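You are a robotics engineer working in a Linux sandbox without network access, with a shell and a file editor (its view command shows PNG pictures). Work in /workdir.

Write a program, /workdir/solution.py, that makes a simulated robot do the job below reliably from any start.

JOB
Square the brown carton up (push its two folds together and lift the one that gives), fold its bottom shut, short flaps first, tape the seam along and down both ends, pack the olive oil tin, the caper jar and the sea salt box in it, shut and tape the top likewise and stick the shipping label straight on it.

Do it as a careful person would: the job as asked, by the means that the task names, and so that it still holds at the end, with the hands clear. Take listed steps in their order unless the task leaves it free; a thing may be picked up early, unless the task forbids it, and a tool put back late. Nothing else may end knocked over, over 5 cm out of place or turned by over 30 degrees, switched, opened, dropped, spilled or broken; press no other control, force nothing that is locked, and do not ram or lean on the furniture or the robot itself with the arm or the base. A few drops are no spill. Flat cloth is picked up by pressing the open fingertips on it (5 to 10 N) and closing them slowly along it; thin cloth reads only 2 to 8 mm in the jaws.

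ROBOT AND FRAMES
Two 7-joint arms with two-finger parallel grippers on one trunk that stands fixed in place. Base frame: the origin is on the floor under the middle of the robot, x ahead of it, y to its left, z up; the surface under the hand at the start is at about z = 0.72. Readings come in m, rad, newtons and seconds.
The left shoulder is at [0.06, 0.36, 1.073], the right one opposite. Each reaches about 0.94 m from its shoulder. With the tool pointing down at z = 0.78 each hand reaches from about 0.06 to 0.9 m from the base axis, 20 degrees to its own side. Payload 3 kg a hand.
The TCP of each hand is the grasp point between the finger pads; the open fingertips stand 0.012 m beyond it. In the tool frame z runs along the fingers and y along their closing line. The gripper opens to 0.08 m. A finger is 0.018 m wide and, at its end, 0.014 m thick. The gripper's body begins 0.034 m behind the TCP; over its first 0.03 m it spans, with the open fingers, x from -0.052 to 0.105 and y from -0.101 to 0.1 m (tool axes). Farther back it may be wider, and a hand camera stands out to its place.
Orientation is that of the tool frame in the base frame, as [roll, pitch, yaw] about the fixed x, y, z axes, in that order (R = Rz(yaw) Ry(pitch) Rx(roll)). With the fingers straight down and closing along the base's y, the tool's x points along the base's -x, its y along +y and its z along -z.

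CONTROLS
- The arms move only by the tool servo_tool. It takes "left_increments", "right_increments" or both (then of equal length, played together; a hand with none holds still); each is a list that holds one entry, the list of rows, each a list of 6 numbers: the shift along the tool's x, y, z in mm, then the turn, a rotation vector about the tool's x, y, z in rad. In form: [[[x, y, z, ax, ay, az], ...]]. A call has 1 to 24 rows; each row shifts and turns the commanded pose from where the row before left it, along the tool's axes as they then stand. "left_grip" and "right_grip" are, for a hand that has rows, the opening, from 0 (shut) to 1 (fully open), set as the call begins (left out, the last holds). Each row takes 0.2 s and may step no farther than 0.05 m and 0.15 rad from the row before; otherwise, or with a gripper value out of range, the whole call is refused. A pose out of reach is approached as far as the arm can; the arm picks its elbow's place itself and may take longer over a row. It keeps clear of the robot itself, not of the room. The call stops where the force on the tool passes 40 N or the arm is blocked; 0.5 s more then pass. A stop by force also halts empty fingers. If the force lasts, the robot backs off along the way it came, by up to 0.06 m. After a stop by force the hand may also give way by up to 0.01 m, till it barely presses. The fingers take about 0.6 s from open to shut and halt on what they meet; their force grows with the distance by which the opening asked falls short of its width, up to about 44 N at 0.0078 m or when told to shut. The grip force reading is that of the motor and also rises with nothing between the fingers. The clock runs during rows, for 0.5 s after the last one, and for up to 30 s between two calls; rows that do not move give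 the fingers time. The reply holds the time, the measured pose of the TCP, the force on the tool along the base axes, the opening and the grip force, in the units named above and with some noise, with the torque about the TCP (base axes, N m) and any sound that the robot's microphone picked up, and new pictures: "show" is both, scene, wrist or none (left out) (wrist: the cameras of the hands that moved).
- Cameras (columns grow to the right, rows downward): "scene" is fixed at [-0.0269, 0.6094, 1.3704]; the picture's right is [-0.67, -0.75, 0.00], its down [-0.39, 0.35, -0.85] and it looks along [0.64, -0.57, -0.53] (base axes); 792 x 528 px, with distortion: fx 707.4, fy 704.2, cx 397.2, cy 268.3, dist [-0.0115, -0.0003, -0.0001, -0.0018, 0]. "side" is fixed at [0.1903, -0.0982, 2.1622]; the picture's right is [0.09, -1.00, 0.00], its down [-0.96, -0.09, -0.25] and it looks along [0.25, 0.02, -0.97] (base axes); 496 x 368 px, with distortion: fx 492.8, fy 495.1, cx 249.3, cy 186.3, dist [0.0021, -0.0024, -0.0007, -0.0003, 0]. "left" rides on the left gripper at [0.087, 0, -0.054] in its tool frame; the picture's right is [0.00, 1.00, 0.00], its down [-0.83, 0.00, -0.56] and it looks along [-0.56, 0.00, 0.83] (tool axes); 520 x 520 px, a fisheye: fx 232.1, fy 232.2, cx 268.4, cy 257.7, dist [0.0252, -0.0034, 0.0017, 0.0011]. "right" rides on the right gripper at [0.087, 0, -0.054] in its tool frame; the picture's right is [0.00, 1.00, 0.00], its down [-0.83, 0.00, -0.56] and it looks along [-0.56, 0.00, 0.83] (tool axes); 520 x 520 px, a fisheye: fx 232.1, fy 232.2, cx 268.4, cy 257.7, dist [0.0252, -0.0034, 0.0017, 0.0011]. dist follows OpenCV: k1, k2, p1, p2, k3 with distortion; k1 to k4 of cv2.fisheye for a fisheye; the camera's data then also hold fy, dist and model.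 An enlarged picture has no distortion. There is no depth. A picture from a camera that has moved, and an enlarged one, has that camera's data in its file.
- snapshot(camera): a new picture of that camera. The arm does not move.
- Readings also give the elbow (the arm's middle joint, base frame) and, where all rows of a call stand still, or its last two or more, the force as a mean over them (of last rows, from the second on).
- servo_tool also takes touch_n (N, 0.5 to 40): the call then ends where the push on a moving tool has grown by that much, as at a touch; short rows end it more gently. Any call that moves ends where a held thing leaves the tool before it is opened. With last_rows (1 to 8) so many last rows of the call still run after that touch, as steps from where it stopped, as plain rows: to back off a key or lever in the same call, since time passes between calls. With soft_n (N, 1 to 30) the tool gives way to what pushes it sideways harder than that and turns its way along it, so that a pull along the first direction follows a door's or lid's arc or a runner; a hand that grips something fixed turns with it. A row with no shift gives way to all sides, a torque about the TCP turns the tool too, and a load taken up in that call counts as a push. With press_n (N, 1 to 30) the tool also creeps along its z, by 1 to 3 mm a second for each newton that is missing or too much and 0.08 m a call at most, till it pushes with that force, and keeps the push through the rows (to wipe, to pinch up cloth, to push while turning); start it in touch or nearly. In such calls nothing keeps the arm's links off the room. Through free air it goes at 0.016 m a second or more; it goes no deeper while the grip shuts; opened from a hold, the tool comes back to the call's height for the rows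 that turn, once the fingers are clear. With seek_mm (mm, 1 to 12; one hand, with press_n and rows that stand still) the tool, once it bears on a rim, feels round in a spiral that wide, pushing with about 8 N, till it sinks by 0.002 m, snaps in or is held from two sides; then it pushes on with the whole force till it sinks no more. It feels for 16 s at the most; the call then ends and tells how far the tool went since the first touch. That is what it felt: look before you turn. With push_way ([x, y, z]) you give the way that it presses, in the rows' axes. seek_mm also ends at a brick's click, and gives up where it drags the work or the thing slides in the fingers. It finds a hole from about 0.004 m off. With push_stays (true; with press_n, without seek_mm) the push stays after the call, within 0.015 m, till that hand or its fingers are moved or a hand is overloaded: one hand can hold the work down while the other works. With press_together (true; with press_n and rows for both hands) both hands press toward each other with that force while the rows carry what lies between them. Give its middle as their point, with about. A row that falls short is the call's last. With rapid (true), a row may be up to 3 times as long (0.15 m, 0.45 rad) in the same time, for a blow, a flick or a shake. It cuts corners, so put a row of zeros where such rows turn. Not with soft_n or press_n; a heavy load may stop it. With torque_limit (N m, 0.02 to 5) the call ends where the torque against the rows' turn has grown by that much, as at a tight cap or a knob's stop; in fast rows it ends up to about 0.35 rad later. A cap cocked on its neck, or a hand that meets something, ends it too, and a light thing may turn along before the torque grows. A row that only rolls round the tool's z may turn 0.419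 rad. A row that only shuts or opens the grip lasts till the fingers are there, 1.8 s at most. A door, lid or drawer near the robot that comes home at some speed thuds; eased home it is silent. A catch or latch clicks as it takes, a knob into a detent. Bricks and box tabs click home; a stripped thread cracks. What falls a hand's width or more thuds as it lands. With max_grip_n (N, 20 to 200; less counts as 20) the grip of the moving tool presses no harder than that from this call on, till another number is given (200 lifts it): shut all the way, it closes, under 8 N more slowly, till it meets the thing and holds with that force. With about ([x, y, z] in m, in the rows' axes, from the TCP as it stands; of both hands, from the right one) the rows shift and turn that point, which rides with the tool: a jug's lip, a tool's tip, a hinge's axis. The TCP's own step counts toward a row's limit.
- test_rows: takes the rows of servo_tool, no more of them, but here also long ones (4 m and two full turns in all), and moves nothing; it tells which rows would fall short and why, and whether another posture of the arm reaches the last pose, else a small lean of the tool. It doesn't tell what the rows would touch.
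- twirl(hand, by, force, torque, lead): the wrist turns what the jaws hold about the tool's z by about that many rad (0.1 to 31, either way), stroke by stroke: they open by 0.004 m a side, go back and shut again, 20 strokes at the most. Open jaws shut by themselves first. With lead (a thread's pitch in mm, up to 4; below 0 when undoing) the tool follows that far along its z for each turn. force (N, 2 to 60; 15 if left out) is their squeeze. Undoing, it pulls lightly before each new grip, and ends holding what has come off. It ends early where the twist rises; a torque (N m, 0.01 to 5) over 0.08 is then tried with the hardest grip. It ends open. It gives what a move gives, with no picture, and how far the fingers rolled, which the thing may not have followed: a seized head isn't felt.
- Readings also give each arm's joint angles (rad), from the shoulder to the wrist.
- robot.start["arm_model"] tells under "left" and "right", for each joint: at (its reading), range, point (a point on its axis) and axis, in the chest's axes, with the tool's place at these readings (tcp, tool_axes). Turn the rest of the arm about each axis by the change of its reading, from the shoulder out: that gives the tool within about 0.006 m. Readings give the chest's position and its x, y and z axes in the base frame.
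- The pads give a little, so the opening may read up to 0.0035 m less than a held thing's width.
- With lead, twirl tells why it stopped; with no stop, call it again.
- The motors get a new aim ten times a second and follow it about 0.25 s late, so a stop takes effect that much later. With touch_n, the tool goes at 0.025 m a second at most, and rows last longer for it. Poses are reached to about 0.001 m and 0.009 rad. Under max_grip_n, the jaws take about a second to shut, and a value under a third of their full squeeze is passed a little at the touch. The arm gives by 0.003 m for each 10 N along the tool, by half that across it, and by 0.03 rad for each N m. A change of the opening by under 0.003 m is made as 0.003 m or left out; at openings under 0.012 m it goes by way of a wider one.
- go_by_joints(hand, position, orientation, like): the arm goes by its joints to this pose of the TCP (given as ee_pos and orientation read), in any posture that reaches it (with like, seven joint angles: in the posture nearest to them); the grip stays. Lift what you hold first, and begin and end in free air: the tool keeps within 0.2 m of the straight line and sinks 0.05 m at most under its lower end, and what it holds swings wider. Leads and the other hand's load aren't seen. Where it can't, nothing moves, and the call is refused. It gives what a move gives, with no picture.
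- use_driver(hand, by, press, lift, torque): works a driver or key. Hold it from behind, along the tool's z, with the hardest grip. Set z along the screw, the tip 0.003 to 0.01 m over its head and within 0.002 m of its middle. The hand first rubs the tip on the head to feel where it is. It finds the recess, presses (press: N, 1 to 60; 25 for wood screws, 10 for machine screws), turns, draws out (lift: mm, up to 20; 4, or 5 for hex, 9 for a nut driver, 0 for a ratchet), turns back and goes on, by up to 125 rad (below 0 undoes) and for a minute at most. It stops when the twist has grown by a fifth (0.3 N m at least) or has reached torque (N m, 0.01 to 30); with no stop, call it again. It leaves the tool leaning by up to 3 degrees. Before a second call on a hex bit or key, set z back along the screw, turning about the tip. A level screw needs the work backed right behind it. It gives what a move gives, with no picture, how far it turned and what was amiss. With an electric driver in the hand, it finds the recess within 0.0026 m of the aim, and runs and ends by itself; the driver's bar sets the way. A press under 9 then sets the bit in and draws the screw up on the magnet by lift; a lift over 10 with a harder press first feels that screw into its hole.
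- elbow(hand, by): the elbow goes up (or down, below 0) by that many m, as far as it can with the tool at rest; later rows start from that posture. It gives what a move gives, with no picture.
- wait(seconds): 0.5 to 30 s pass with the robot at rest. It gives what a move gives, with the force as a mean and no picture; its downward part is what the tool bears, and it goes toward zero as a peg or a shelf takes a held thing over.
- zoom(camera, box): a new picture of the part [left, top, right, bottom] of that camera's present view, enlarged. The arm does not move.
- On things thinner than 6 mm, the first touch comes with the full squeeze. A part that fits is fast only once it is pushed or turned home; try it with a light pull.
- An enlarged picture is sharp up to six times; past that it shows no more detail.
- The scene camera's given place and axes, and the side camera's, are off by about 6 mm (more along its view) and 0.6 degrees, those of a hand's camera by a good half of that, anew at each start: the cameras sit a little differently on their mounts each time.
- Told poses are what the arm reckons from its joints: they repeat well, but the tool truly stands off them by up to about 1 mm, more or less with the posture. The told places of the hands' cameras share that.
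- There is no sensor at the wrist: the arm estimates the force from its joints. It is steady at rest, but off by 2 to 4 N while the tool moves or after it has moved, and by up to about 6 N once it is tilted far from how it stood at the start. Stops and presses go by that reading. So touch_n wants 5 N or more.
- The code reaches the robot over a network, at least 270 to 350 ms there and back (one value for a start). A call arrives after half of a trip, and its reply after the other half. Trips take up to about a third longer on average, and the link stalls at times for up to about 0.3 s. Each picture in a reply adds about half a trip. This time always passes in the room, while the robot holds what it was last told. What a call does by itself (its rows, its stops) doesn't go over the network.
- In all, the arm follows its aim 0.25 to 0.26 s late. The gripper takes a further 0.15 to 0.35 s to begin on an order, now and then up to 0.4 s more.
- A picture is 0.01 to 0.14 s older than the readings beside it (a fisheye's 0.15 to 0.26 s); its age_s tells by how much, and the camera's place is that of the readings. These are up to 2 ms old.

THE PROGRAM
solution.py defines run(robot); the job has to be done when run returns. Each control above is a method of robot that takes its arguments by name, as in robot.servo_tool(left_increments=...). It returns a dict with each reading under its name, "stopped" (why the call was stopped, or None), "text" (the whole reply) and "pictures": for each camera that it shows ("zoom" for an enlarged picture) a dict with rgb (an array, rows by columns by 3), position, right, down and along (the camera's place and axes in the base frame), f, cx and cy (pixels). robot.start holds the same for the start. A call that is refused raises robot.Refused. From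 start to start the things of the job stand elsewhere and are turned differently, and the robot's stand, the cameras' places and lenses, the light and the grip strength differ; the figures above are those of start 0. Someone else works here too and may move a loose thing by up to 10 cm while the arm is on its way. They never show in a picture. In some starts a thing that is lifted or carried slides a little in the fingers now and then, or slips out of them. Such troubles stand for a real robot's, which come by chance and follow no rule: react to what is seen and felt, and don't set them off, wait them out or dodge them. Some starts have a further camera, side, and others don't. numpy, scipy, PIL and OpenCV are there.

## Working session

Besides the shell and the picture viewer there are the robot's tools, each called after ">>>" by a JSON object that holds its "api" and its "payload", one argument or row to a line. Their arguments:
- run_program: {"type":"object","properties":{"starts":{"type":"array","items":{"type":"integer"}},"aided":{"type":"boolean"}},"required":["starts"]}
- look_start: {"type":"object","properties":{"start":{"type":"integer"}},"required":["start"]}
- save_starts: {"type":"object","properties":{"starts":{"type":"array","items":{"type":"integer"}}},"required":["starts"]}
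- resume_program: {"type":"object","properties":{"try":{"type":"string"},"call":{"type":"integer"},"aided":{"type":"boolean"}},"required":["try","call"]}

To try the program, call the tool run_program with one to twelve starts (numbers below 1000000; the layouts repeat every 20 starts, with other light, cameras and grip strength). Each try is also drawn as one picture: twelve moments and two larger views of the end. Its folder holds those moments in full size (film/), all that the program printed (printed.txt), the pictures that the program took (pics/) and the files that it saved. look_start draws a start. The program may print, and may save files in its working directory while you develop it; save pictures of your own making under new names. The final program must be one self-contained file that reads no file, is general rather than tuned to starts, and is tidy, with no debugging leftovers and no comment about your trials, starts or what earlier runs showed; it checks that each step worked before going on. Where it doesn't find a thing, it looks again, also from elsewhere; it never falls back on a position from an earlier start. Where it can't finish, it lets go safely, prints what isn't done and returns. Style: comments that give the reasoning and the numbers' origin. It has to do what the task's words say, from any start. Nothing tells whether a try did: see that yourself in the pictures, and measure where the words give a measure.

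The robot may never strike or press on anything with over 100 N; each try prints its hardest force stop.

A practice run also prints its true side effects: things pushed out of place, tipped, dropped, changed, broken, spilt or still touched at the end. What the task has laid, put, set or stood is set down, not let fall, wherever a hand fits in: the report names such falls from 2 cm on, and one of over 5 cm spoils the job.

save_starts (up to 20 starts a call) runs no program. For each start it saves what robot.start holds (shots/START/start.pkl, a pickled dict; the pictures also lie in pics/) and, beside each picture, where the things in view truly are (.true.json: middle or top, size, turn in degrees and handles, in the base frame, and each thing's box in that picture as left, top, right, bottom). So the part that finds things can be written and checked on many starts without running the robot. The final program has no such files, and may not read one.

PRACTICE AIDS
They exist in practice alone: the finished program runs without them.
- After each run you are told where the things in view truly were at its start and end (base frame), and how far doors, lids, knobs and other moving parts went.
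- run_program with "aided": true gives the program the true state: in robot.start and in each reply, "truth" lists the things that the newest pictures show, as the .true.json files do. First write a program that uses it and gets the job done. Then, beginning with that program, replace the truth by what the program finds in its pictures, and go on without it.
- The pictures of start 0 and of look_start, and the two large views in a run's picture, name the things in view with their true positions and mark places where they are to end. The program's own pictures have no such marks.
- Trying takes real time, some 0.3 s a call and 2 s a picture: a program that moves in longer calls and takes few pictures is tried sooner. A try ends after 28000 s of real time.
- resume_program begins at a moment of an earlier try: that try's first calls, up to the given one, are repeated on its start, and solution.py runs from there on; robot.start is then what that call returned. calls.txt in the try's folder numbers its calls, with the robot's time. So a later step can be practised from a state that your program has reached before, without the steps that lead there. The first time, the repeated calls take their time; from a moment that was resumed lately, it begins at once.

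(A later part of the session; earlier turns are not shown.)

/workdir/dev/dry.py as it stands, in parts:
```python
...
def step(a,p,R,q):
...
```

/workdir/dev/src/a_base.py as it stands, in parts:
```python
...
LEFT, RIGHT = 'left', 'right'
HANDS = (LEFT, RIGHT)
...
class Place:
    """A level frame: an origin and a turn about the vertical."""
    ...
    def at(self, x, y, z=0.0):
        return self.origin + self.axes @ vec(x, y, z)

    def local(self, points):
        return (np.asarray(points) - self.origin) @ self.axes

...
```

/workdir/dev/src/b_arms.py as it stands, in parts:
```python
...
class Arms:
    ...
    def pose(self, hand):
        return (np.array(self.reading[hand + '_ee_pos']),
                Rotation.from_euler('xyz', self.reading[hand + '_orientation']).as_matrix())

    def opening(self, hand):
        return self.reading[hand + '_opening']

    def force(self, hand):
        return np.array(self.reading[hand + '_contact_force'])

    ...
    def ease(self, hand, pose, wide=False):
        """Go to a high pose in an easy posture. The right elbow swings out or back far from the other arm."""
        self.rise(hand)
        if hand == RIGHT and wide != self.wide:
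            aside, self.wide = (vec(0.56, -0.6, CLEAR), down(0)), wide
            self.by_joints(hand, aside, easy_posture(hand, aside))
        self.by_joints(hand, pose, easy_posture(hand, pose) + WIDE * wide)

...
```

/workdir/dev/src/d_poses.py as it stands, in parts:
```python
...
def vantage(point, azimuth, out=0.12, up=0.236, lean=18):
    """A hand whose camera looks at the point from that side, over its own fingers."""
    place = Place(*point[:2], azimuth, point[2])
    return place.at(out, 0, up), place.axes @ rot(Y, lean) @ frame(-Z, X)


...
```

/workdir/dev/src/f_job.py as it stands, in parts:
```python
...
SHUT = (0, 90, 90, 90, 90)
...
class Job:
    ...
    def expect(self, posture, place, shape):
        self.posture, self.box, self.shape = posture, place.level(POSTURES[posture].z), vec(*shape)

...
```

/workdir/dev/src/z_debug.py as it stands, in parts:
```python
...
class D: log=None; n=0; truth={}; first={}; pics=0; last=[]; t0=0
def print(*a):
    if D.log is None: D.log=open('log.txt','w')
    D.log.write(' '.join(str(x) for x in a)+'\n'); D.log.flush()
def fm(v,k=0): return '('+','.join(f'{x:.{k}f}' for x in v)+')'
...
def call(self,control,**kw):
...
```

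View /tmp/a.jpg

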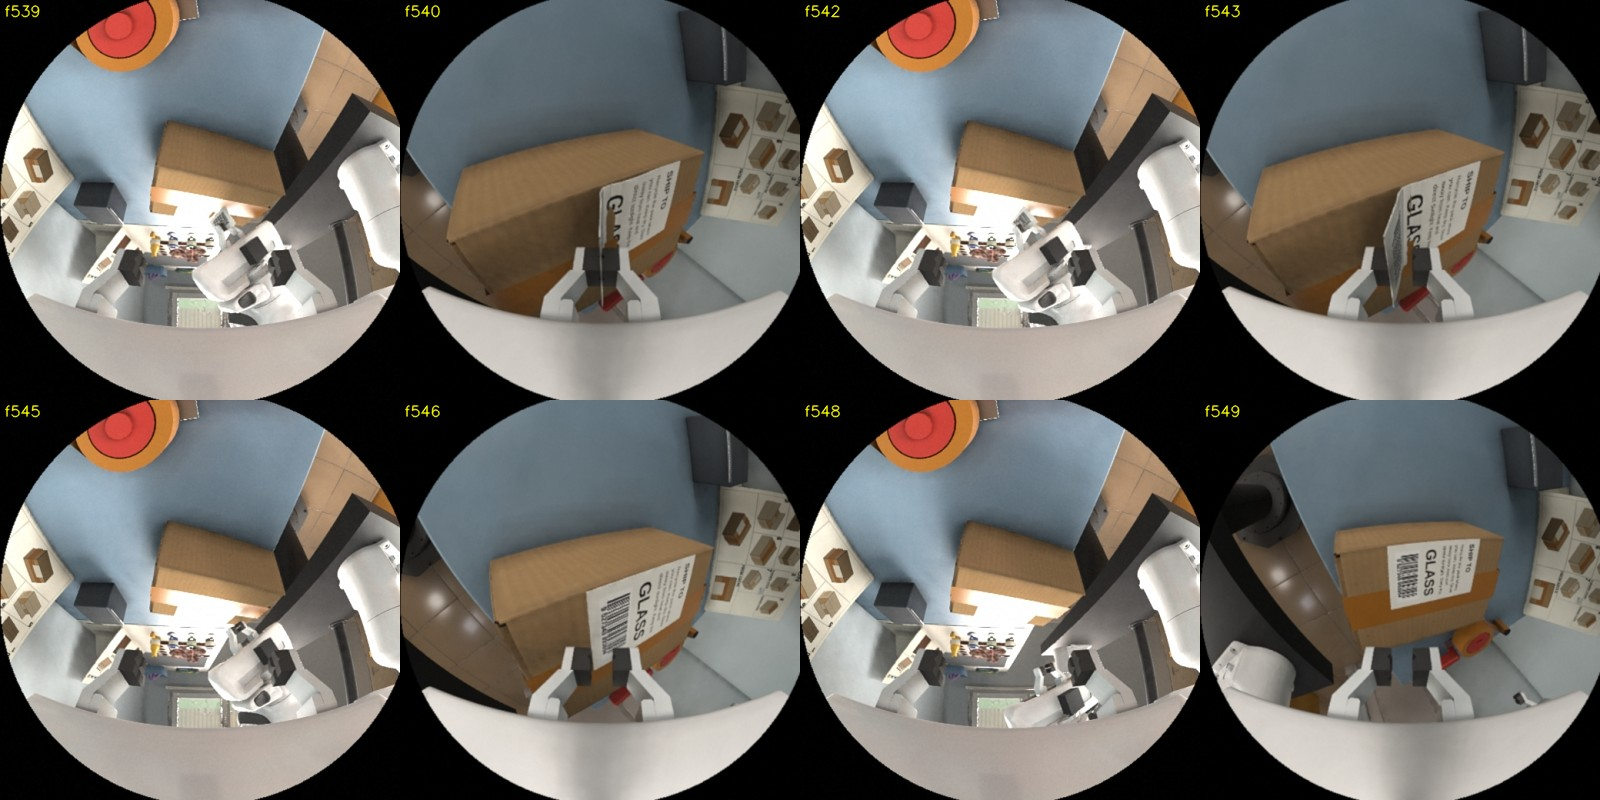

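```bash
cd /workdir/dev; ls; ls src; wc -l src/*; cat B; cat x9.py; ls ../runs | tail -15
```

```text
B
G
L
M
Q
_r.py
aik.py
c1.py
c2.py
col.py
d2.py
d3.py
d4.py
d5.py
d6.py
d7.py
dry.py
e1.py
e10.py
e11.py
e12.py
e13.py
e14.py
e15.py
e16.py
e17.py
e18.py
e19.py
e2.py
e20.py
e21.py
e22.py
e23.py
e24.py
e25.py
e26.py
e27.py
e28.py
e29.py
e3.py
e30.py
e31.py
e32.py
e33.py
e34.py
e35.py
e36.py
e37.py
e38.py
e39.py
e4.py
e40.py
e41.py
e42.py
e43.py
e44.py
e45.py
e46.py
e47.py
e48.py
e49.py
e5.py
e6.py
e7.py
e8.py
e9.py
eps.pkl
ev.py
ev2.py
hovers.pkl
k1.py
k2.py
k3.py
k4.py
k5.py
k6.py
k7.py
kin.py
lib0.py
lib1.py
lib2.py
lib3.py
lib4.py
mk.sh
ortho.py
p1.py
p2.py
p3.py
p4.py
p5.py
p6.py
p7.py
p8.py
p9.py
rec.py
rooms.pkl
s1.py
s2.py
s3.py
s4.py
s5.py
s6.py
s7.py
s8.py
s9.py
src
src_bak1
src_bak2
src_bak3
src_bak4
src_bak5
src_bak6
src_bak7
src_bak8
src_bak9
sub.py
t1.py
t10.py
t11.py
t12.py
t13.py
t14.py
t2.py
t20.py
t21.py
t22.py
t23.py
t24.py
t25.py
t26.py
t27.py
t28.py
t29.py
t3.py
t30.py
t31.py
t32.py
t33.py
t34.py
t35.py
t36.py
t4.py
t5.py
t6.py
t7.py
t8.py
t9.py
tab.py
v1.py
v2.py
v3.py
w1.py
w2.py
w3.py
w4.py
x1.py
x2.py
x3.py
x4.py
x5.py
x6.py
x7.py
x8.py
x9.py
x_tin.py
a_base.py
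b_arms.py
c_vision.py
d_poses.py
e_room.py
f_job.py
z_debug.py
   223 src/a_base.py
   261 src/b_arms.py
   398 src/c_vision.py
   285 src/d_poses.py
   454 src/e_room.py
   921 src/f_job.py
   142 src/z_debug.py
  2684 total
#!/usr/bin/env python3
"""B [run_dir_prefix stage] [last=N] [extra.py]: build the debug solution.py (optionally resuming at a stage)"""
import sys,glob,pickle,base64,zlib,os
src=''.join(open(f).read() for f in sorted(glob.glob('/workdir/dev/src/[a-fz]_*.py')))
a=[x for x in sys.argv[1:] if not x.startswith('last=') and not x.endswith('.py')]
for x in sys.argv[1:]:
    if x.startswith('last='): src+=f'\nLAST={x[5:]}\n'
    if x.endswith('.py'): src+='\n'+open('/workdir/dev/'+x).read()
if a:
    d=glob.glob(f'/workdir/runs/{a[0]}*')[0]; raw=open(f'{d}/state{a[1]}.pkl','rb').read()
    src+=f'\nRESUME={base64.b64encode(zlib.compress(raw))!r}\n'; print('resume',os.path.basename(d),'call',pickle.loads(raw)['n'])
compile(src,'s','exec'); open('/workdir/solution.py','w').write(src)
def do(self,name,step): step()
Job.do=do
def stick(self):
    arms=self.arms; arms.aim={h:arms.pose(h) for h in HANDS}; self.expect('upright',Place(.421,-.294,-15.9),SHUT)
    def look():
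        ts=[]
        for c in ('right','left'):
            p=arms.call('snapshot',camera=c); cv2.imwrite(f'f{D.n}.png',p['pictures'][c]['rgb'][...,::-1]); ts+=[t for t in p.get('truth',[]) if t['name']=='shipping label']
        t=ts
        print('  f',D.n,fm(self.box.local(arms.pose(LEFT)[0])*1000),'o%.1f'%(arms.opening(LEFT)*1000),fm(arms.force(LEFT)),t and (fm(self.box.local(t[0]['centre'])*1000,1),round(t[0]['yaw']-self.box.yaw),t[0]['tilt'],t[0].get('foot_top_z')))
    down_way, off_way = laying_way(self.box)
    arms.ease(RIGHT,vantage(self.box.at(0,0.03),self.box.yaw-70,0.2,0.14,25))
    look(); arms.grip(LEFT, 0.012); look()
    arms.move(left=off_way[0], step=0.003, rest=2); look()
    arms.move(left=off_way[1:], step=0.01); look()
Job.stick_label=stick
081_start136
081_start137
081_start138
081_start139
082_start124
083_start124
084_start124
085_start124
086_start124
087_start124
088_start124
089_start125
090_start129
091_start129
092_start129
```

```bash
cd /workdir/dev; grep -n "def \|^class " src/f_job.py
```

```text
17:class Job:
18:    def __init__(self, robot):
28:    def do(self, name, step):
42:    def let_go(self):
59:    def set_down(self, *hands):
71:    def view(self, hand):
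77:    def views_round(self, point, hands=HANDS):
84:    def seek(self, what, find, hand, near, wide=False):
100:    def expect(self, posture, place, shape):
103:    def carton_blocks(self):
106:    def carton_solid(self):
111:    def locate(self, posture, guess, views):
116:    def see_carton(self, hands=HANDS, views=None):
127:    def find_carton(self, postures):
141:    def check_carton(self, *hands):
155:    def hover(self, grip, **poses):
159:    def survey(self):
176:        def found(what, find, hand, aside):
197:    def cleared(self, planner, *arguments):
209:    def see_good(self, name):
218:    def take(self, name, view, grip, packing, goal):
238:    def check_held(self, name):
244:    def put(self, name, way, height, early):
265:    def put_on_table(self, name, pose, height, early=math.inf):
268:    def drag(self, hand, top, opening, body, own, taking):
283:    def set_aside(self, name, needed):
296:    def make_way_to(self, name):
314:    def pack(self, name):
338:    def slide_flat(self):
348:            def hands(s, at):
360:    def square(self):
369:        def hands(s, at):
387:    def pinch_flap(self):
392:    def check_flap(self):
398:    def tip_over(self, middle, point, end):
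425:    def upend(self):
438:    def nudge(self, goal):
452:    def return_to(self, goal):
459:    def lay_on_end(self):
483:    def stand_up(self):
497:    def fold_bottom_short(self):
500:        def hands(s, at):
514:    def shift_to_station(self):
530:    def splayed(self):
533:    def splay(self):
537:        def hands(s, at):
548:    def unsplay(self):
552:        def hands(s, at):
566:    def fold_top_short(self):
581:    def fold_long(self):
601:        def letting_go(s):
625:    def gun_handy(self, gun):
633:    def see_stray_gun(self, near):
637:    def drag_gun(self, gun):
644:    def fetch_gun(self):
678:    def take_gun(self):
715:    def over_gun(self, height, full=False):
724:    def check_gun(self):
729:    def put_gun(self):
745:    def roll_tape(self):
755:        def gun(x, z, lean):
795:    def tape_fault(self):
806:    def shut_and_tape(self):
842:    def label_on_top(self):
848:    def take_label(self):
865:    def lay_label(self):
874:    def stick_label(self):
895:    def steps(self):
912:def run(robot):
```

```bash
cd /workdir/dev; sed -n 1,158p src/f_job.py; sed -n 838,921p src/f_job.py; grep -n "def laying_way" -B40 -A30 src/d_poses.py
```

```text
# ---------------------------------------------------------------- the job

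# The ways that the carton stands, in their order: its model, the height of its Place, how far the
# numbers of its shape (rise, or skew and bends) may be from what is expected, and the shapes that it rests in.
Posture = collections.namedtuple('Posture', 'model z spread shapes')
SHUT = (0, 90, 90, 90, 90)
POSTURES = {'lying': Posture(lying_carton, TABLE, (8,), ((2,), (22,), (40,), (59,))),
            'upended': Posture(standing_carton(RIM_UPENDED, 0), RIM_UPENDED, (6, 15, 10, 15, 10),
                               ((31, 0, 0, 0, 0), (0, 82, 0, 82, 0), (0, 88, 45, 88, 45), SHUT)),
            'on end': Posture(carton_on_end, TABLE + END, (4, 4, 4, 4), ((0, 0, 0, 0),)),
            'upright': Posture(standing_carton(RIM_UPRIGHT, 90), RIM_UPRIGHT, (2, 15, 10, 15, 10),
                               ((0, 0, 0, 0, 0), (0, 0, -77, 0, -77), (0, 55, 0, 55, 0), (0, 60, 25, 60, 25), SHUT))}
TRIES = 4


class Job:
    def __init__(self, robot):
        self.arms, self.clouds, self.eyes = Arms(robot), Clouds(), {}
        self.room = self.posture = self.box = self.shape = self.last_views = None
        self.station = self.packing_place = self.wanted = None
        self.gun_home, self.gun_astray = None, False
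        self.put_back = None                    # while something is held: how to be rid of it safely
        self.doubted = None                     # where the carton stood when it last seemed to have moved

    # ------------------------------------------------------------ troubles

    def do(self, name, step):
        """Do a step; after a trouble, let go, look where things are now and do it again from there."""
        postures = list(POSTURES)[list(POSTURES).index(self.posture):][:2] if self.posture else []
        self.doubted = None
        for attempt in range(TRIES):
            try:
                if attempt and postures:
                    self.find_carton(postures)
                return step()
            except Trouble as trouble:
                print(f'{name}: {trouble}')
                self.let_go()
        raise Trouble(f'{name} failed {TRIES} times')

    def let_go(self):
        arms = self.arms
        put_back, self.put_back = self.put_back, None
        try:
            if put_back:
                put_back()
        except Trouble:
            self.set_down(*(hand for hand in HANDS if arms.reading[hand + '_finger_force'] > 10))
        for hand in HANDS:
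            with contextlib.suppress(Trouble):
                if arms.aim[hand][0][2] < CLEAR - 0.1:
                    arms.move(**{hand: backed(arms.aim[hand], 0.05)}, step=0.01)
        # One arm may be in the other's way till it has risen itself.
        for way_out, hand in itertools.product((arms.rise, arms.escape), HANDS):
            with contextlib.suppress(Trouble):
                way_out(hand)

    def set_down(self, *hands):
        """Lower what these hands hold till it bears on something, and open them."""
        arms = self.arms
        with contextlib.suppress(Trouble):
            if hands:
                drop = TABLE + 0.02 - min(arms.aim[hand][0][2] for hand in hands)
                arms.move(**{hand: raised(arms.aim[hand], drop) for hand in hands}, step=0.005, touch_n=7)
        for hand in hands:
            arms.grip(hand, min(OPEN, arms.opening(hand) + 0.025), max_grip_n=200)

    # ------------------------------------------------------------ looking

    def view(self, hand):
        picture = self.arms.call('snapshot', camera=hand)['pictures'][hand]
        if hand not in self.eyes:
            self.eyes[hand] = Eye(picture['rgb'])
        return View(picture, self.eyes[hand])

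    def views_round(self, point, hands=HANDS):
        """Pictures of a point from the left and from the right; the hand that is over it makes way first."""
        self.arms.rise(*hands)
        for hand in sorted(hands, key=lambda hand: math.dist(self.arms.aim[hand][0][:2], point[:2])):
            self.arms.ease(hand, vantage(point, 35 + 90 * SIDE[hand]))
        return [self.view(hand) for hand in hands]

    def seek(self, what, find, hand, near, wide=False):
        """find(views) from over the place where a thing was, and failing that from higher up and other sides."""
        bearing = math.degrees(math.atan2(*(SHOULDER[hand] - near)[1::-1]))
        for turn, out, up in ((0, 0.06, 0.24), (0, 0.12, 0.4), (60, 0.1, 0.36), (-60, 0.1, 0.36)):
            pose = vantage(vec(*near[:2], TABLE), bearing + turn, out, up, lean=0)
            while not within_reach(hand, pose) and out < 0.4:
                out += 0.02
                pose = vantage(vec(*near[:2], TABLE), bearing + turn, out, up, lean=0)
            with contextlib.suppress(Trouble):
                self.arms.ease(hand, pose, wide)
            view = self.view(hand)
            place = find([view])
            if place:
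                return place, view
        raise Trouble(f'the {what} is nowhere to be seen')

    def expect(self, posture, place, shape):
        self.posture, self.box, self.shape = posture, place.level(POSTURES[posture].z), vec(*shape)

    def carton_blocks(self):
        return POSTURES[self.posture].model(vec(*self.box.numbers, *self.shape))

    def carton_solid(self):
        corners = self.box.local(dots(self.carton_blocks(), 1))
        low, high = corners.min(0), corners.max(0)
        return prism(self.box.shifted(*(low + high)[:2] / 2), *(high - low)[:2] / 2, self.box.origin[2] + high[2])

    def locate(self, posture, guess, views):
        # Shut flaps show no edges of their own, and those of the tape would mislead them.
        spread = np.where(guess[3:] > 89, 0.01, posture.spread)
        return fit(posture.model, guess, (0.02, 0.02, 5, *spread), views, 'card', reaches=(16, 12, 8, 5, 3, 2, 2))

    def see_carton(self, hands=HANDS, views=None):
        """Measure the carton, which has to be about as expected; returns the views."""
        corners = dots(self.carton_blocks(), 1)
        views = views or self.views_round(vec(*corners.mean(0)[:2], np.clip(corners[:, 2].max(), TABLE + 0.05, RIM_UPENDED)), hands)
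        numbers, agree = self.locate(POSTURES[self.posture], vec(*self.box.numbers, *self.shape), views)
        if agree < 0.43:
            raise Trouble('the carton is not as expected')
        self.expect(self.posture, Place(*numbers[:3]), numbers[3:])
        self.last_views = views
        return views

    def find_carton(self, postures):
        """Search for the carton in these postures: round where it was, then round the middle of the table."""
        room = self.room
        for near in (self.box, Place(room.front + 0.2, (room.left + room.right) / 2, self.box.yaw)):
            views = self.views_round(vec(*near.origin[:2], RIM_UPENDED))
            found = [(*self.locate(POSTURES[name], guess, views), name) for name in postures for shape in POSTURES[name].shapes
                     for guess in (vec(*near.numbers, *shape), *likeliest(POSTURES[name].model, shape, near, views))]
            numbers, agree, name = max(found, key=lambda result: result[1])
            if agree > 0.45:
                self.expect(name, Place(*numbers[:3]), numbers[3:])
                self.see_carton()
                return
        raise Trouble('the carton is nowhere to be seen')

    def check_carton(self, *hands):
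        """Look from where these hands are: someone may have moved the carton while they were on their way.

        So near, a picture shows little of it. A doubt is therefore raised only once for a place, which is then measured anew.
        """
        views, expected = [self.view(hand) for hand in hands], vec(*self.box.numbers, *self.shape)
        numbers, agree = fit(POSTURES[self.posture].model, expected, (0.01, 0.01, 3, *np.ones_like(self.shape)),
                             views, 'card', reaches=(12, 6, 3, 2))
        shifted = agree > 0.45 and Place(*numbers[:3]).apart(self.box) > 0.008
        if shifted or agree < 0.33 or bare_share(self.carton_blocks(), views) > 0.3:
            if not self.doubted or self.doubted.apart(self.box) > 0.004:
                self.doubted = self.box
                raise Trouble('the carton seems to have been moved')

    def hover(self, grip, **poses):
        self.arms.go(grip=grip, rest=1, **poses)
        self.check_carton(*poses)

        fault = self.tape_fault()
        if fault or self.gun_astray:
            raise Trouble(fault or 'the tape gun was lost on its way back')

    def label_on_top(self):
        views, z = self.see_carton(), RIM_UPRIGHT + BOARD
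        guess = label_spot(self.box).shifted(-LABEL_L / 2, 0).numbers
        found = best_fit([(label_model(z), guess)], views, 'white', (0.02, 0.02, 5), 0.5)
        return Place(*found[0]) if found else find_label(views, lambda x, y: Place(x, y, 0).apart(self.box) < END, z)

    def take_label(self):
        arms, room = self.arms, self.room
        for _ in range(2):
            goal = self.cleared(plan_labelling, self.clouds, self.box)
            if goal is self.box:
                break
            self.nudge(goal)
        arms.park(RIGHT)
        room.label, _ = self.seek('label', lambda views: find_label(views, room.on_table), LEFT, room.label.origin)
        fetch, pull = label_way(room.label)
        arms.ready(raised(fetch[0], 0.15), *fetch, *pull, *sum(laying_way(self.box), []))
        arms.go(left=[raised(fetch[0], 0.15), fetch[0]], grip=0.04)
        arms.move(left=fetch[1], step=0.01)
        arms.move(left=fetch[2:], step=0.005, rest=1)
        arms.grip(LEFT, 0)
        arms.move(left=pull, step=0.005)

    def lay_label(self):
        arms = self.arms
        down_way, off_way = laying_way(self.box)
        arms.go(left=down_way[0], step=0.02, turn=0.07, rest=3)
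        arms.move(left=down_way[1:], step=CREEP, turn=0.04, rest=2)
        arms.grip(LEFT, 0.012)
        arms.move(left=off_way[0], step=0.003, rest=2)
        arms.move(left=off_way[1:], step=0.01)

    def stick_label(self):
        arms = self.arms
        # On a second try the label may be between the fingers or on the carton already.
        if arms.opening(LEFT) > 0.003 and not self.label_on_top():
            self.take_label()
        if arms.opening(LEFT) < 0.003:
            arms.park(RIGHT)
            self.lay_label()
        arms.ready(*label_presses(self.box))
        for pressing in label_presses(self.box):
            arms.go(left=raised(pressing, 0.04), grip=0.03, step=0.03)
            arms.move(left=raised(pressing, 0.02), step=0.01)
            arms.move(left=pressing, step=CREEP, rest=2)
            arms.move(left=raised(pressing, 0.04), step=0.01)
        label = self.label_on_top()
        if not label:
            raise Trouble('the label is not on the carton')
        askew = abs(wrap(label.yaw - self.box.yaw, period=180))
        if askew > 4:
            print(f'The label sits {askew:.0f} degrees askew; it cannot be peeled off again.')

    def steps(self):
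        return [('finding the things', self.survey),
                ('squaring the carton', self.square),
                ('turning its bottom up', self.upend),
                ('folding the short bottom flaps', self.fold_bottom_short),
                ('moving it to where it is taped', self.shift_to_station),
                ('shutting and taping the bottom', self.shut_and_tape),
                ('laying it on its end', self.lay_on_end),
                ('standing it on its bottom', self.stand_up),
                ('opening the top', self.splay),
                *((f'packing the {name}', lambda name=name: self.pack(name)) for name in GOODS),
                ('raising the long top flaps', self.unsplay),
                ('folding the short top flaps', self.fold_top_short),
                ('shutting and taping the top', self.shut_and_tape),
                ('sticking the label on', self.stick_label)]


def run(robot):
    job = Job(robot)
    steps = job.steps()
    for k, (name, step) in enumerate(steps):
        try:
            job.do(name, step)
        except Trouble as trouble:
            print(f'{trouble}. Not done: ' + ', '.join(name for name, _ in steps[k:]))
            return
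    print('The carton is packed, taped and labelled.')
235-
236-    Friction lets it hang up to 19 degrees off plumb, so the hand leans by twice that to get the nose ahead.
237-    """
238-    return [(gun.at(0.24, 0, -0.015 * math.cos(math.radians(tilt))) + gun.axes @ rot(Y, -tilt) @ Z * 0.285,
239-             gun.axes @ rot(Y, -np.interp(tilt, [30, 60], [40, 15])) @ down(0)) for tilt in range(20, 91, 5)]
240-
241-
242-def dragging(top, goal, azimuth, lean, opening):
243-    """The way of fingertips that bear on a Place on a thing's top and take it to goal."""
244-    return [touching(leaning(place.shifted(0, 0, azimuth), 1, lean), place.origin, Z, opening) for place in between(top, goal, 5)]
245-
246-
247-def top_grip(place, z, lean, roll=0):
248-    """The fingertips at the height z over a place, closing across its x, the camera toward +x."""
249-    turn = place.axes @ rot(X, roll) @ rot(Y, lean) @ frame(-Z, X)
250-    return place.level(z).origin - turn[:, 2] * TIP, turn
251-
252-
253-def label_pinch(place, x, y, z, pitch=35):
254-    """The left hand's fingertips at a point of the place, pointing along its x and pitched down."""
255-    turn = place.axes @ rot(Y, pitch) @ frame(X, Y)
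256-    return place.at(x, y, z) - turn[:, 2] * TIP, turn
257-
258-
259-def label_way(label):
260-    """The hand's way to the label's near end, and back with the label.
261-
262-    Pinched 20 mm in at a pitch of 35 degrees, its end bends up by 12 mm.
263-    """
264-    def at(x, z):
265-        return label_pinch(label, x - LABEL_L / 2 + 0.02, 0, z + 0.012)
266-    return ([at(-0.04, 0.03), at(-0.04, -0.006), at(-0.004, -0.006), at(0, 0)],
267-            [at(-0.01, 0.004), at(-0.03, 0.015), at(-0.06, 0.04), at(-0.08, 0.13)])
268-
269-
270-def label_spot(box):
271-    """As on the leaflet, the label goes lengthwise in the middle of one half of the top; this is its far end."""
272-    return box.shifted(LABEL_L / 2, HALF_W + BOARD - LABEL_W / 2)
273-
274-
275:def laying_way(box):
276-    """The hand's way down with the label and off it. It hangs at 47 degrees, so its far end touches first."""
277-    def at(x, z, pitch):
278-        return label_pinch(label_spot(box), x, 0, z, pitch)
279-    return ([at(-0.067, 0.11, 35), at(-0.067, 0.069, 35), at(-0.078, 0.054, 35), at(-0.086, 0.038, 40),
280-             at(-0.089, 0.025, 48), at(-0.088, 0.017, 55)],
281-            [at(-0.118, 0.02, 55), at(-0.135, 0.035, 55), at(-0.135, 0.1, 70)])
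282-
283-
284-def label_presses(box):
285-    return [top_grip(label_spot(box).shifted(x, 0), RIM_UPRIGHT - 0.003, 0) for x in (-0.019, -0.057, -0.09)]
```

```bash
cd /workdir/dev; cat src/z_debug.py; sed -n 570,625p ../runs/090_start129/calls.txt | cut -c1-200
```

```text
# ================================================================ DEV ONLY
import sys, json, pickle, base64, traceback, time, zlib
np.set_printoptions(precision=1, suppress=True, linewidth=200)
class D: log=None; n=0; truth={}; first={}; pics=0; last=[]; t0=0
def print(*a):
    if D.log is None: D.log=open('log.txt','w')
    D.log.write(' '.join(str(x) for x in a)+'\n'); D.log.flush()
def fm(v,k=0): return '('+','.join(f'{x:.{k}f}' for x in v)+')'
def fp(p): return 'None' if p is None else ('(%.0f,%.0f,%.1f)'%(p.origin[0]*1000,p.origin[1]*1000,p.yaw) if isinstance(p,Place) else str(p))
def enc(o):
    if isinstance(o,(Place,Eye,Room)): return {'__c':type(o).__name__,**{k:enc(v) for k,v in vars(o).items()}}
    if isinstance(o,dict): return {k:enc(v) for k,v in o.items()}
    if type(o) in (list,tuple): return type(o)(enc(v) for v in o)
    if isinstance(o,np.ndarray) and o.size>3000: return o.astype(np.float16)
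    return o
def dec(o):
    if isinstance(o,dict) and '__c' in o:
        x=object.__new__(globals()[o['__c']]); vars(x).update({k:dec(v) for k,v in o.items() if k!='__c'}); return x
    if isinstance(o,dict): return {k:dec(v) for k,v in o.items()}
    if type(o) in (list,tuple): return type(o)(dec(v) for v in o)
    if isinstance(o,np.ndarray) and o.dtype==np.float16: return o.astype(float)
    return o
_call=Arms.call
def call(self,control,**kw):
    D.n+=1
    try: r=_call(self,control,**kw)
    except Trouble as t: D.n-=1; print('  REFUSED',str(t)[:200]); raise
    for t in r.get('truth',[]) or []: D.truth[t['name']]=t
    ex=[l for l in r['text'].split('\n') if l and not l.startswith(('stops so far','clock','left_','right_','chest','camera','picture')) and 'joints allow' not in l and 'every row' not in l]
    if control in('snapshot','zoom'): ex=[l for l in ex if l.startswith('heard')]
    ex=[l for l in ex if set(l[6:].replace(',',' ').split())!={'rip'}]
    if ex: print(f'  #{D.n}',control[:5],' | '.join(ex)[:260])
    if 'left_ee_pos' in r:
        with open('q.txt','a') as f:
            f.write(f"{D.n} {r['clock']:.0f} {control[:5]} "+' '.join(f"{h[0].upper()}{fm(np.array(r[h+'_ee_pos'])*1000)} F{fm(r[h+'_contact_force'])} o{r[h+'_opening']*1000:.1f} q{fm(r[h+'_joint angles'],2)}" for h in HANDS)+'\n')
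        for h in HANDS:
            if np.linalg.norm(r[h+'_contact_force'])>26: print(f'  #{D.n} FORCE',h,fm(r[h+'_contact_force']))
    return r
Arms.call=call
_view=Job.view
def view(self,hand):
    old=D.truth; D.truth={}
    v=_view(self,hand); name=f'v{D.n:03d}{hand[0]}'; v.name=name; v.truth=D.truth; D.truth={**old,**D.truth}
    cv2.imwrite(name+'.png',v.picture['rgb'][...,::-1])
    json.dump({**{k:np.asarray(x).tolist() for k,x in v.picture.items() if k!='rgb'},'hand':hand,'mount':v.eye.mount.tolist(),'cast':v.eye.cast.tolist(),'level':v.eye.table_level,'truth':v.truth},open(name+'.json','w'))
    for n,t in v.truth.items():
        if n in (*GOODS,'red tape gun','brown carton') and 'centre' in t:
            if n in D.first and math.dist(D.first[n],t['centre'])>0.006 and n!='brown carton': print(f'  #{D.n} moved {n} {fm(np.array(D.first[n])*1000)}->{fm(np.array(t["centre"])*1000)} yaw{t["yaw"]} tilt{t["tilt"]}')
            D.first[n]=t['centre']
    return v
Job.view=view
def carton_error(blocks,yaw,T,lying):
    walls=blocks[::3]; mid=walls[:,0]+walls[:,1:].sum(1)/2; es=[]
    for n in ('brown carton','brown carton back wall','brown carton left wall','brown carton right wall'):
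        if n in T:
            d=mid-T[n]['centre']; es.append(d[np.argmin(np.linalg.norm(d,axis=1))])
    s='e'+fm(np.mean(es,0)*1000,1)+'max%.1f'%(np.linalg.norm(es,axis=1).max()*1000) if es else ''
    if 'brown carton' in T: s+=' dyaw%.1f'%wrap(yaw-T['brown carton']['yaw'],period=90)
    return s+' '+' '.join(''.join(w[0] if w!='back' else 'k' for w in k.split()[2:])+f"={T[k]['now']:.0f}" for k in sorted(T) if 'now' in T[k] and 'carton' in k and abs(T[k]['now'])>2.5 and 'back wall' not in k and 'right wall' not in k)
_locate=Job.locate
def locate(self,posture,guess,views):
    numbers,agree=_locate(self,posture,guess,views); T={k:t for v in views for k,t in v.truth.items()}
    with open('fits.txt','a') as f: f.write(json.dumps([[k for k,p in POSTURES.items() if p is posture][0],list(guess),[v.name for v in views],list(numbers),agree])+'\n')
    print(f'  #{D.n} see {fp(Place(*numbers[:3]))} d{fm((numbers-guess)[:2]*1000)} {fm(numbers[3:])} a{agree:.2f}',carton_error(posture.model(numbers),numbers[2],T,False))
    return numbers,agree
Job.locate=locate
def thing_error(p,n):
    t=D.truth.get(n)
    if not p or not t or 'centre' not in t: return ''
    off={'red tape gun':('handles',7,0),'shipping label':('centre',0,90)}.get(n,('centre',0,0)); c=t[off[0]]; c=c[0] if off[0]=='handles' else c
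    e=Place(c[0],c[1],t['yaw']+off[2]).local(p.origin)*1000
    return 'e(%.1f,%.1f,%.1f)'%(e[0]-off[1]+5.5*(n==TIN),e[1],0 if n==JAR else wrap(p.yaw-t['yaw']-off[2],period=360 if n in(TIN,'red tape gun') else 180))
def logged(name,thing=None):
    f=globals()[name]
    def g(*a,**k):
        t=time.process_time(); r=f(*a,**k); t=time.process_time()-t
        if isinstance(r,Plan): print(f'  {name} {fp(r.choice)} {r.blocking or ""} {t:.1f}s')
        else: n=thing or a[0]; print(f'  {name} {n[-3:]} {fp(r)}',thing_error(r,n))
        return r
    g.__name__=name; globals()[name]=g
for _n in [n for n in globals() if n.startswith('plan_') and n not in('plan_pick','plan_dragging')]+['find_good']: logged(_n)
_refit=refit
def refit(model,place,tint,a,b):
    ag=fit(model,place.numbers,(0.005,0.005,4),[b],tint); r=_refit(model,place,tint,a,b); n='red tape gun' if tint=='red' else tint if isinstance(tint,str) else SALT; print('  refit',b.name,fp(r),thing_error(r,n),'a%.2f d%.1f'%(ag[1],Place(*ag[0]).apart(place)*1000)); return r
logged('find_gun','red tape gun'); logged('find_overturned_gun','red tape gun'); logged('find_label','shipping label')
_cover=tape_cover
def tape_cover(box,views):
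    r=_cover(box,views); print('  tape',fm(r,3),views[0].name); return r
_bare=bare_share
_check=Job.check_carton
def check_carton(self,*hands):
    global fit
    f=fit
    def g(model,guess,spread,views,*a,**k):
        n,agree=f(model,guess,spread,views,*a,**k); print('  hover',views[0].name,fm((n-guess)[:2]*1000,1),'%.1f a%.2f b%.2f'%(n[2]-guess[2],agree,_bare(model(guess),views))); return n,agree
    fit=g
    try: _check(self,*hands)
    finally: fit=f
Job.check_carton=check_carton
_lot=Job.label_on_top
def label_on_top(self):
    l=_lot(self); t=D.truth.get('shipping label',{})
    print('  label',l and (fm(self.box.local(l.origin)[:2]*1000,1),round(wrap(l.yaw-self.box.yaw,period=180),1)),t and 'true '+fm(self.box.local(t['centre'])*1000,1)+' %.0f tilt %s'%(wrap(t['yaw']+90-self.box.yaw,period=180),t['tilt'])); return l
Job.label_on_top=label_on_top
def gun_state(job,tag):
    t=[t for t in job.arms.call('snapshot',camera='scene').get('truth',[]) or [] if t['name']=='red tape gun']
    if t and 'handles' in t[0]:
        p,R=job.arms.pose(RIGHT); A=R@GUN_GRASP[1].T; o=p-A@GUN_GRASP[0]; r=job.arms.reading
        print('  gun',tag,'handle',fm(A.T@(t[0]['handles'][0]-o)*1000-(7,0,0),1),'centre',fm(A.T@(t[0]['centre']-o)*1000,1),'ff%.0f o%.1f'%(r['right_finger_force'],r['right_opening']*1000))
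_roll=Job.roll_tape
def roll_tape(self):
    gun_state(self,'lifted')
    try: _roll(self)
    finally: gun_state(self,'after')
Job.roll_tape=roll_tape
_do=Job.let_go
def let_go(self):
    if sys.exc_info()[2] is None: return _do(self)
    D.pics+=1; print(f'  TROUBLE{D.pics} #{D.n}',''.join(f'{f.name}:{f.lineno} ' for f in traceback.extract_tb(sys.exc_info()[2])[1:]))
    for c in ('scene',*HANDS):
        r=self.arms.call('snapshot',camera=c); cv2.imwrite(f'y{D.pics}_{c}.png',r['pictures'][c]['rgb'][...,::-1])
    _do(self)
Job.let_go=let_go
def run(robot):
    job=Job(robot); first=0
    if 'RESUME' in globals():
        S=pickle.loads(zlib.decompress(base64.b64decode(RESUME))); first=S['k']; D.n+=S['n']; vars(job).update(dec(S['job'])); job.arms.aim=S['aim']; job.gun_home=job.gun_home or job.room.gun
        if 9<=first<=11: job.see_carton()
    try:
        for k,(name,step) in enumerate(job.steps()):
            if k<first: continue
            if k>=globals().get('LAST',99): break
            pickle.dump(dict(k=k,n=D.n,aim=job.arms.aim,job=enc({a:v for a,v in vars(job).items() if a not in('arms','clouds','last_views')})),open(f'state{k}.pkl','wb'))
            print(f"[{k}] {name} #{D.n} t{job.arms.reading['clock']:.0f}")
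            job.do(name,step)
            if k==0:
                print('  cal',carton_error(job.carton_blocks(),job.box.yaw,D.truth,True),[fm(e.mount*1000,1) for e in job.eyes.values()],fp(job.box))
        print('DONE',f"t{job.arms.reading['clock']:.0f}")
    except Exception as e:
        print('FAILED',f'#{D.n}',repr(e)[:300]); print(''.join(f'{f.name}:{f.lineno} ' for f in traceback.extract_tb(e.__traceback__)))
        for c in ('scene',*HANDS): cv2.imwrite(f'z_{c}.png',robot.snapshot(camera=c)['pictures'][c]['rgb'][...,::-1])
570 1285.1 s servo_tool
571 1286.4 s servo_tool
572 1288.8 s servo_tool
573 1291.1 s go_by_joints
574 1293.5 s go_by_joints
575 1293.8 s snapshot
576 1294.3 s snapshot
577 1295.7 s servo_tool
578 1298.9 s go_by_joints
579 1300.6 s servo_tool
580 1303.7 s go_by_joints
581 1303.9 s snapshot
582 1305.8 s servo_tool
583 1310.7 s servo_tool
584 1312.3 s servo_tool
585 1315.4 s servo_tool
586 1317.4 s servo_tool
587 1323.0 s servo_tool
588 1326.2 s servo_tool
589 1327.2 s go_by_joints
590 1330.7 s servo_tool
591 1336.3 s servo_tool
592 1338.5 s servo_tool
593 1340.3 s servo_tool
594 1343.7 s servo_tool
595 1346.6 s servo_tool
596 1348.3 s servo_tool
597 1352.3 s servo_tool
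598 1353.5 s servo_tool
599 1355.7 s servo_tool
600 1357.4 s servo_tool
601 1358.7 s servo_tool
602 1360.0 s servo_tool
603 1362.3 s servo_tool
604 1364.0 s servo_tool
605 1365.3 s servo_tool
606 1366.5 s servo_tool
607 1368.7 s servo_tool
608 1370.4 s servo_tool
609 1372.4 s servo_tool
610 1376.7 s go_by_joints
611 1379.7 s go_by_joints
612 1380.1 s snapshot
613 1380.5 s snapshot
614 1381.2 s snapshot
615 1381.8 s snapshot
616 1382.2 s snapshot
617 1383.4 s servo_tool
618 1384.5 s servo_tool
619 1385.9 s go_by_joints
620 1387.5 s go_by_joints
621 1387.8 s snapshot
622 1388.3 s snapshot
623 1393.2 s go_by_joints
624 1394.4 s go_by_joints
625 1394.7 s snapshot
```

```bash
cd /workdir/dev; cat > x10.py <<'E'
def do(self,name,step): step()
Job.do=do
def stick(self):
    arms=self.arms; arms.aim={h:arms.pose(h) for h in HANDS}; self.expect('upright',Place(.421,-.294,-15.9),SHUT)
    def look(cs):
        ts=[]
        for c in cs:
            p=arms.call('snapshot',camera=c); cv2.imwrite(f'f{D.n}.png',p['pictures'][c]['rgb'][...,::-1]); ts+=[t for t in p.get('truth',[]) if t['name']=='shipping label']
        t=ts
        print('  f',D.n,fm(self.box.local(arms.pose(LEFT)[0])*1000),'o%.1f'%(arms.opening(LEFT)*1000),fm(arms.force(LEFT)),t and (fm(self.box.local(t[0]['centre'])*1000,1),round(t[0]['yaw']-self.box.yaw),t[0]['tilt'],t[0].get('foot_top_z')))
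    look(('left','scene'))
    arms.ease(RIGHT,vantage(self.box.at(0,0.03),self.box.yaw-70,0.2,0.14,25))
    look(('right','left'))
Job.stick_label=stick
E
./B 090_start129 15 x10.py; ./Q 090 129 568 578 L
```

```text
resume 090_start129 call 536
568 1331 servo (412,-254,941) F(-0,-0,-3) o0.5 q(1.34,0.52,-0.24,1.86,-1.44,0.58,0.52)
569 1336 servo (392,-249,860) F(-2,1,-1) o0.5 q(1.28,0.63,-0.18,1.84,-1.28,0.48,0.43)
570 1338 servo (394,-249,852) F(0,0,-0) o0.5 q(1.16,0.64,-0.07,1.83,-1.05,0.47,0.17)
571 1340 servo (394,-249,851) F(-1,0,-2) o12.4 q(1.15,0.64,-0.07,1.83,-1.05,0.46,0.17)
572 1344 servo (365,-241,854) F(1,-1,-1) o12.4 q(1.19,0.59,-0.07,1.90,-1.08,0.47,0.24)
573 1347 servo (351,-238,935) F(-0,-1,-1) o12.4 q(0.98,0.43,0.18,1.91,-0.57,0.66,-0.28)
574 1348 servo (352,-237,1102) F(-1,-0,-0) o12.4 q(0.94,0.23,0.26,1.76,-0.41,0.98,-0.46)
575 1352 servo (467,-269,872) F(1,1,-0) o30.4 q(0.70,0.92,0.44,1.26,-0.40,1.05,-2.24)
576 1354 servo (467,-270,853) F(1,0,-1) o30.4 q(0.70,0.94,0.43,1.26,-0.41,1.02,-2.23)
577 1356 servo (466,-269,838) F(-1,3,9) o30.6 q(0.71,0.97,0.42,1.26,-0.41,1.00,-2.23)
578 1357 servo (466,-270,873) F(1,-1,-2) o30.4 q(0.70,0.92,0.44,1.26,-0.40,1.05,-2.23)
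```

>>> {"api": "resume_program", "payload": {
  "try": "090_start129",
  "call": 595,
  "aided": true
}}

```text
start 129: the program ran to its end; ended at 1353 s after 6 calls; force stops 0; side effects: none; picture: runs/093_start129/film.png
truly, at the start (base frame, m): brown carton middle [0.468, -0.225, 0.722], turned -90.0 degrees; olive oil tin middle [0.466, 0.073, 0.74], turned -25.0 degrees; brown carton inside top [0.423, -0.225, 0.793], turned -90.0 degrees; caper jar middle [0.403, -0.058, 0.753], turned 127.0 degrees; sea salt box middle [0.663, 0.035, 0.74], turned 92.0 degrees; shipping label middle [0.693, -0.145, 0.795], turned -90.0 degrees; green lid middle [0.463, 0.165, 0.732], turned -90.0 degrees; blue lid middle [0.548, 0.165, 0.732], turned -90.0 degrees; oregano pot middle [0.463, 0.24, 0.743], turned -90.0 degrees; salt pot middle [0.548, 0.24, 0.743], turned -90.0 degrees; oil cruet middle [0.633, 0.24, 0.767], turned -90.0 degrees; yellow stopper middle [0.633, 0.165, 0.733], turned -90.0 degrees; black lid middle [0.378, 0.165, 0.732], turned -90.0 degrees; pepper pot middle [0.378, 0.24, 0.743], turned -90.0 degrees; brown carton back wall middle [0.468, -0.365, 0.731], turned to 178.0 degrees (shut 90.0, open 0.0); brown carton back bottom flap middle [0.382, -0.365, 0.731], turned to 0.0 degrees (shut 90.0, open 0.0)
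truly, at the end (base frame, m): brown carton middle [0.439, -0.225, 0.772], turned -16.0 degrees; shipping label middle [0.43, -0.261, 0.825], turned -105.0 degrees; brown carton left top flap middle [0.352, -0.274, 0.819], turned to 89.9 degrees (shut 90.0, open 0.0); brown carton front top flap middle [0.43, -0.259, 0.823], turned to 90.2 degrees (shut 90.0, open 0.0); brown carton back top flap middle [0.412, -0.329, 0.823], turned to 90.2 degrees (shut 90.0, open 0.0); brown carton left wall middle [0.318, -0.265, 0.772], turned to 89.1 degrees (shut 90.0, open 0.0); brown carton right top flap middle [0.489, -0.314, 0.819], turned to 89.9 degrees (shut 90.0, open 0.0); brown carton back wall middle [0.402, -0.364, 0.772], turned to 90.9 degrees (shut 90.0, open 0.0); brown carton back bottom flap middle [0.412, -0.329, 0.722], turned to 90.0 degrees (shut 90.0, open 0.0); red tape gun middle [0.502, -0.572, 0.749], turned 11.0 degrees; brown carton right wall middle [0.524, -0.323, 0.772], turned to 89.1 degrees (shut 90.0, open 0.0); label feeder middle [0.719, -0.145, 0.757], turned -90.0 degrees
truly, parts that move: brown carton back wall turns from 90 (shut) to 0 (open) degrees: 178 at the start, 90.9 to 178 on the way, 90.9 at the end; brown carton back bottom flap turns from 90 (shut) to 0 (open) degrees: 0 at the start, 0 to 90 on the way, 90 at the end; brown carton front top flap turns from 90 (shut) to 0 (open) degrees: 90.3 at the start, 90.2 to 90.3 on the way, 90.2 at the end; brown carton left top flap turns from 90 (shut) to 0 (open) degrees: 89.9 at the start, 89.9 to 89.9 on the way, 89.9 at the end; brown carton back top flap turns from 90 (shut) to 0 (open) degrees: 90.3 at the start, 90.2 to 90.3 on the way, 90.2 at the end; brown carton left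 wall turns from 90 (shut) to 0 (open) degrees: 89.1 at the start, 89.1 to 89.1 on the way, 89.1 at the end; brown carton right top flap turns from 90 (shut) to 0 (open) degrees: 89.9 at the start, 89.9 to 89.9 on the way, 89.9 at the end; brown carton right wall turns from 90 (shut) to 0 (open) degrees: 89.1 at the start, 89.1 to 89.1 on the way, 89.1 at the end
```

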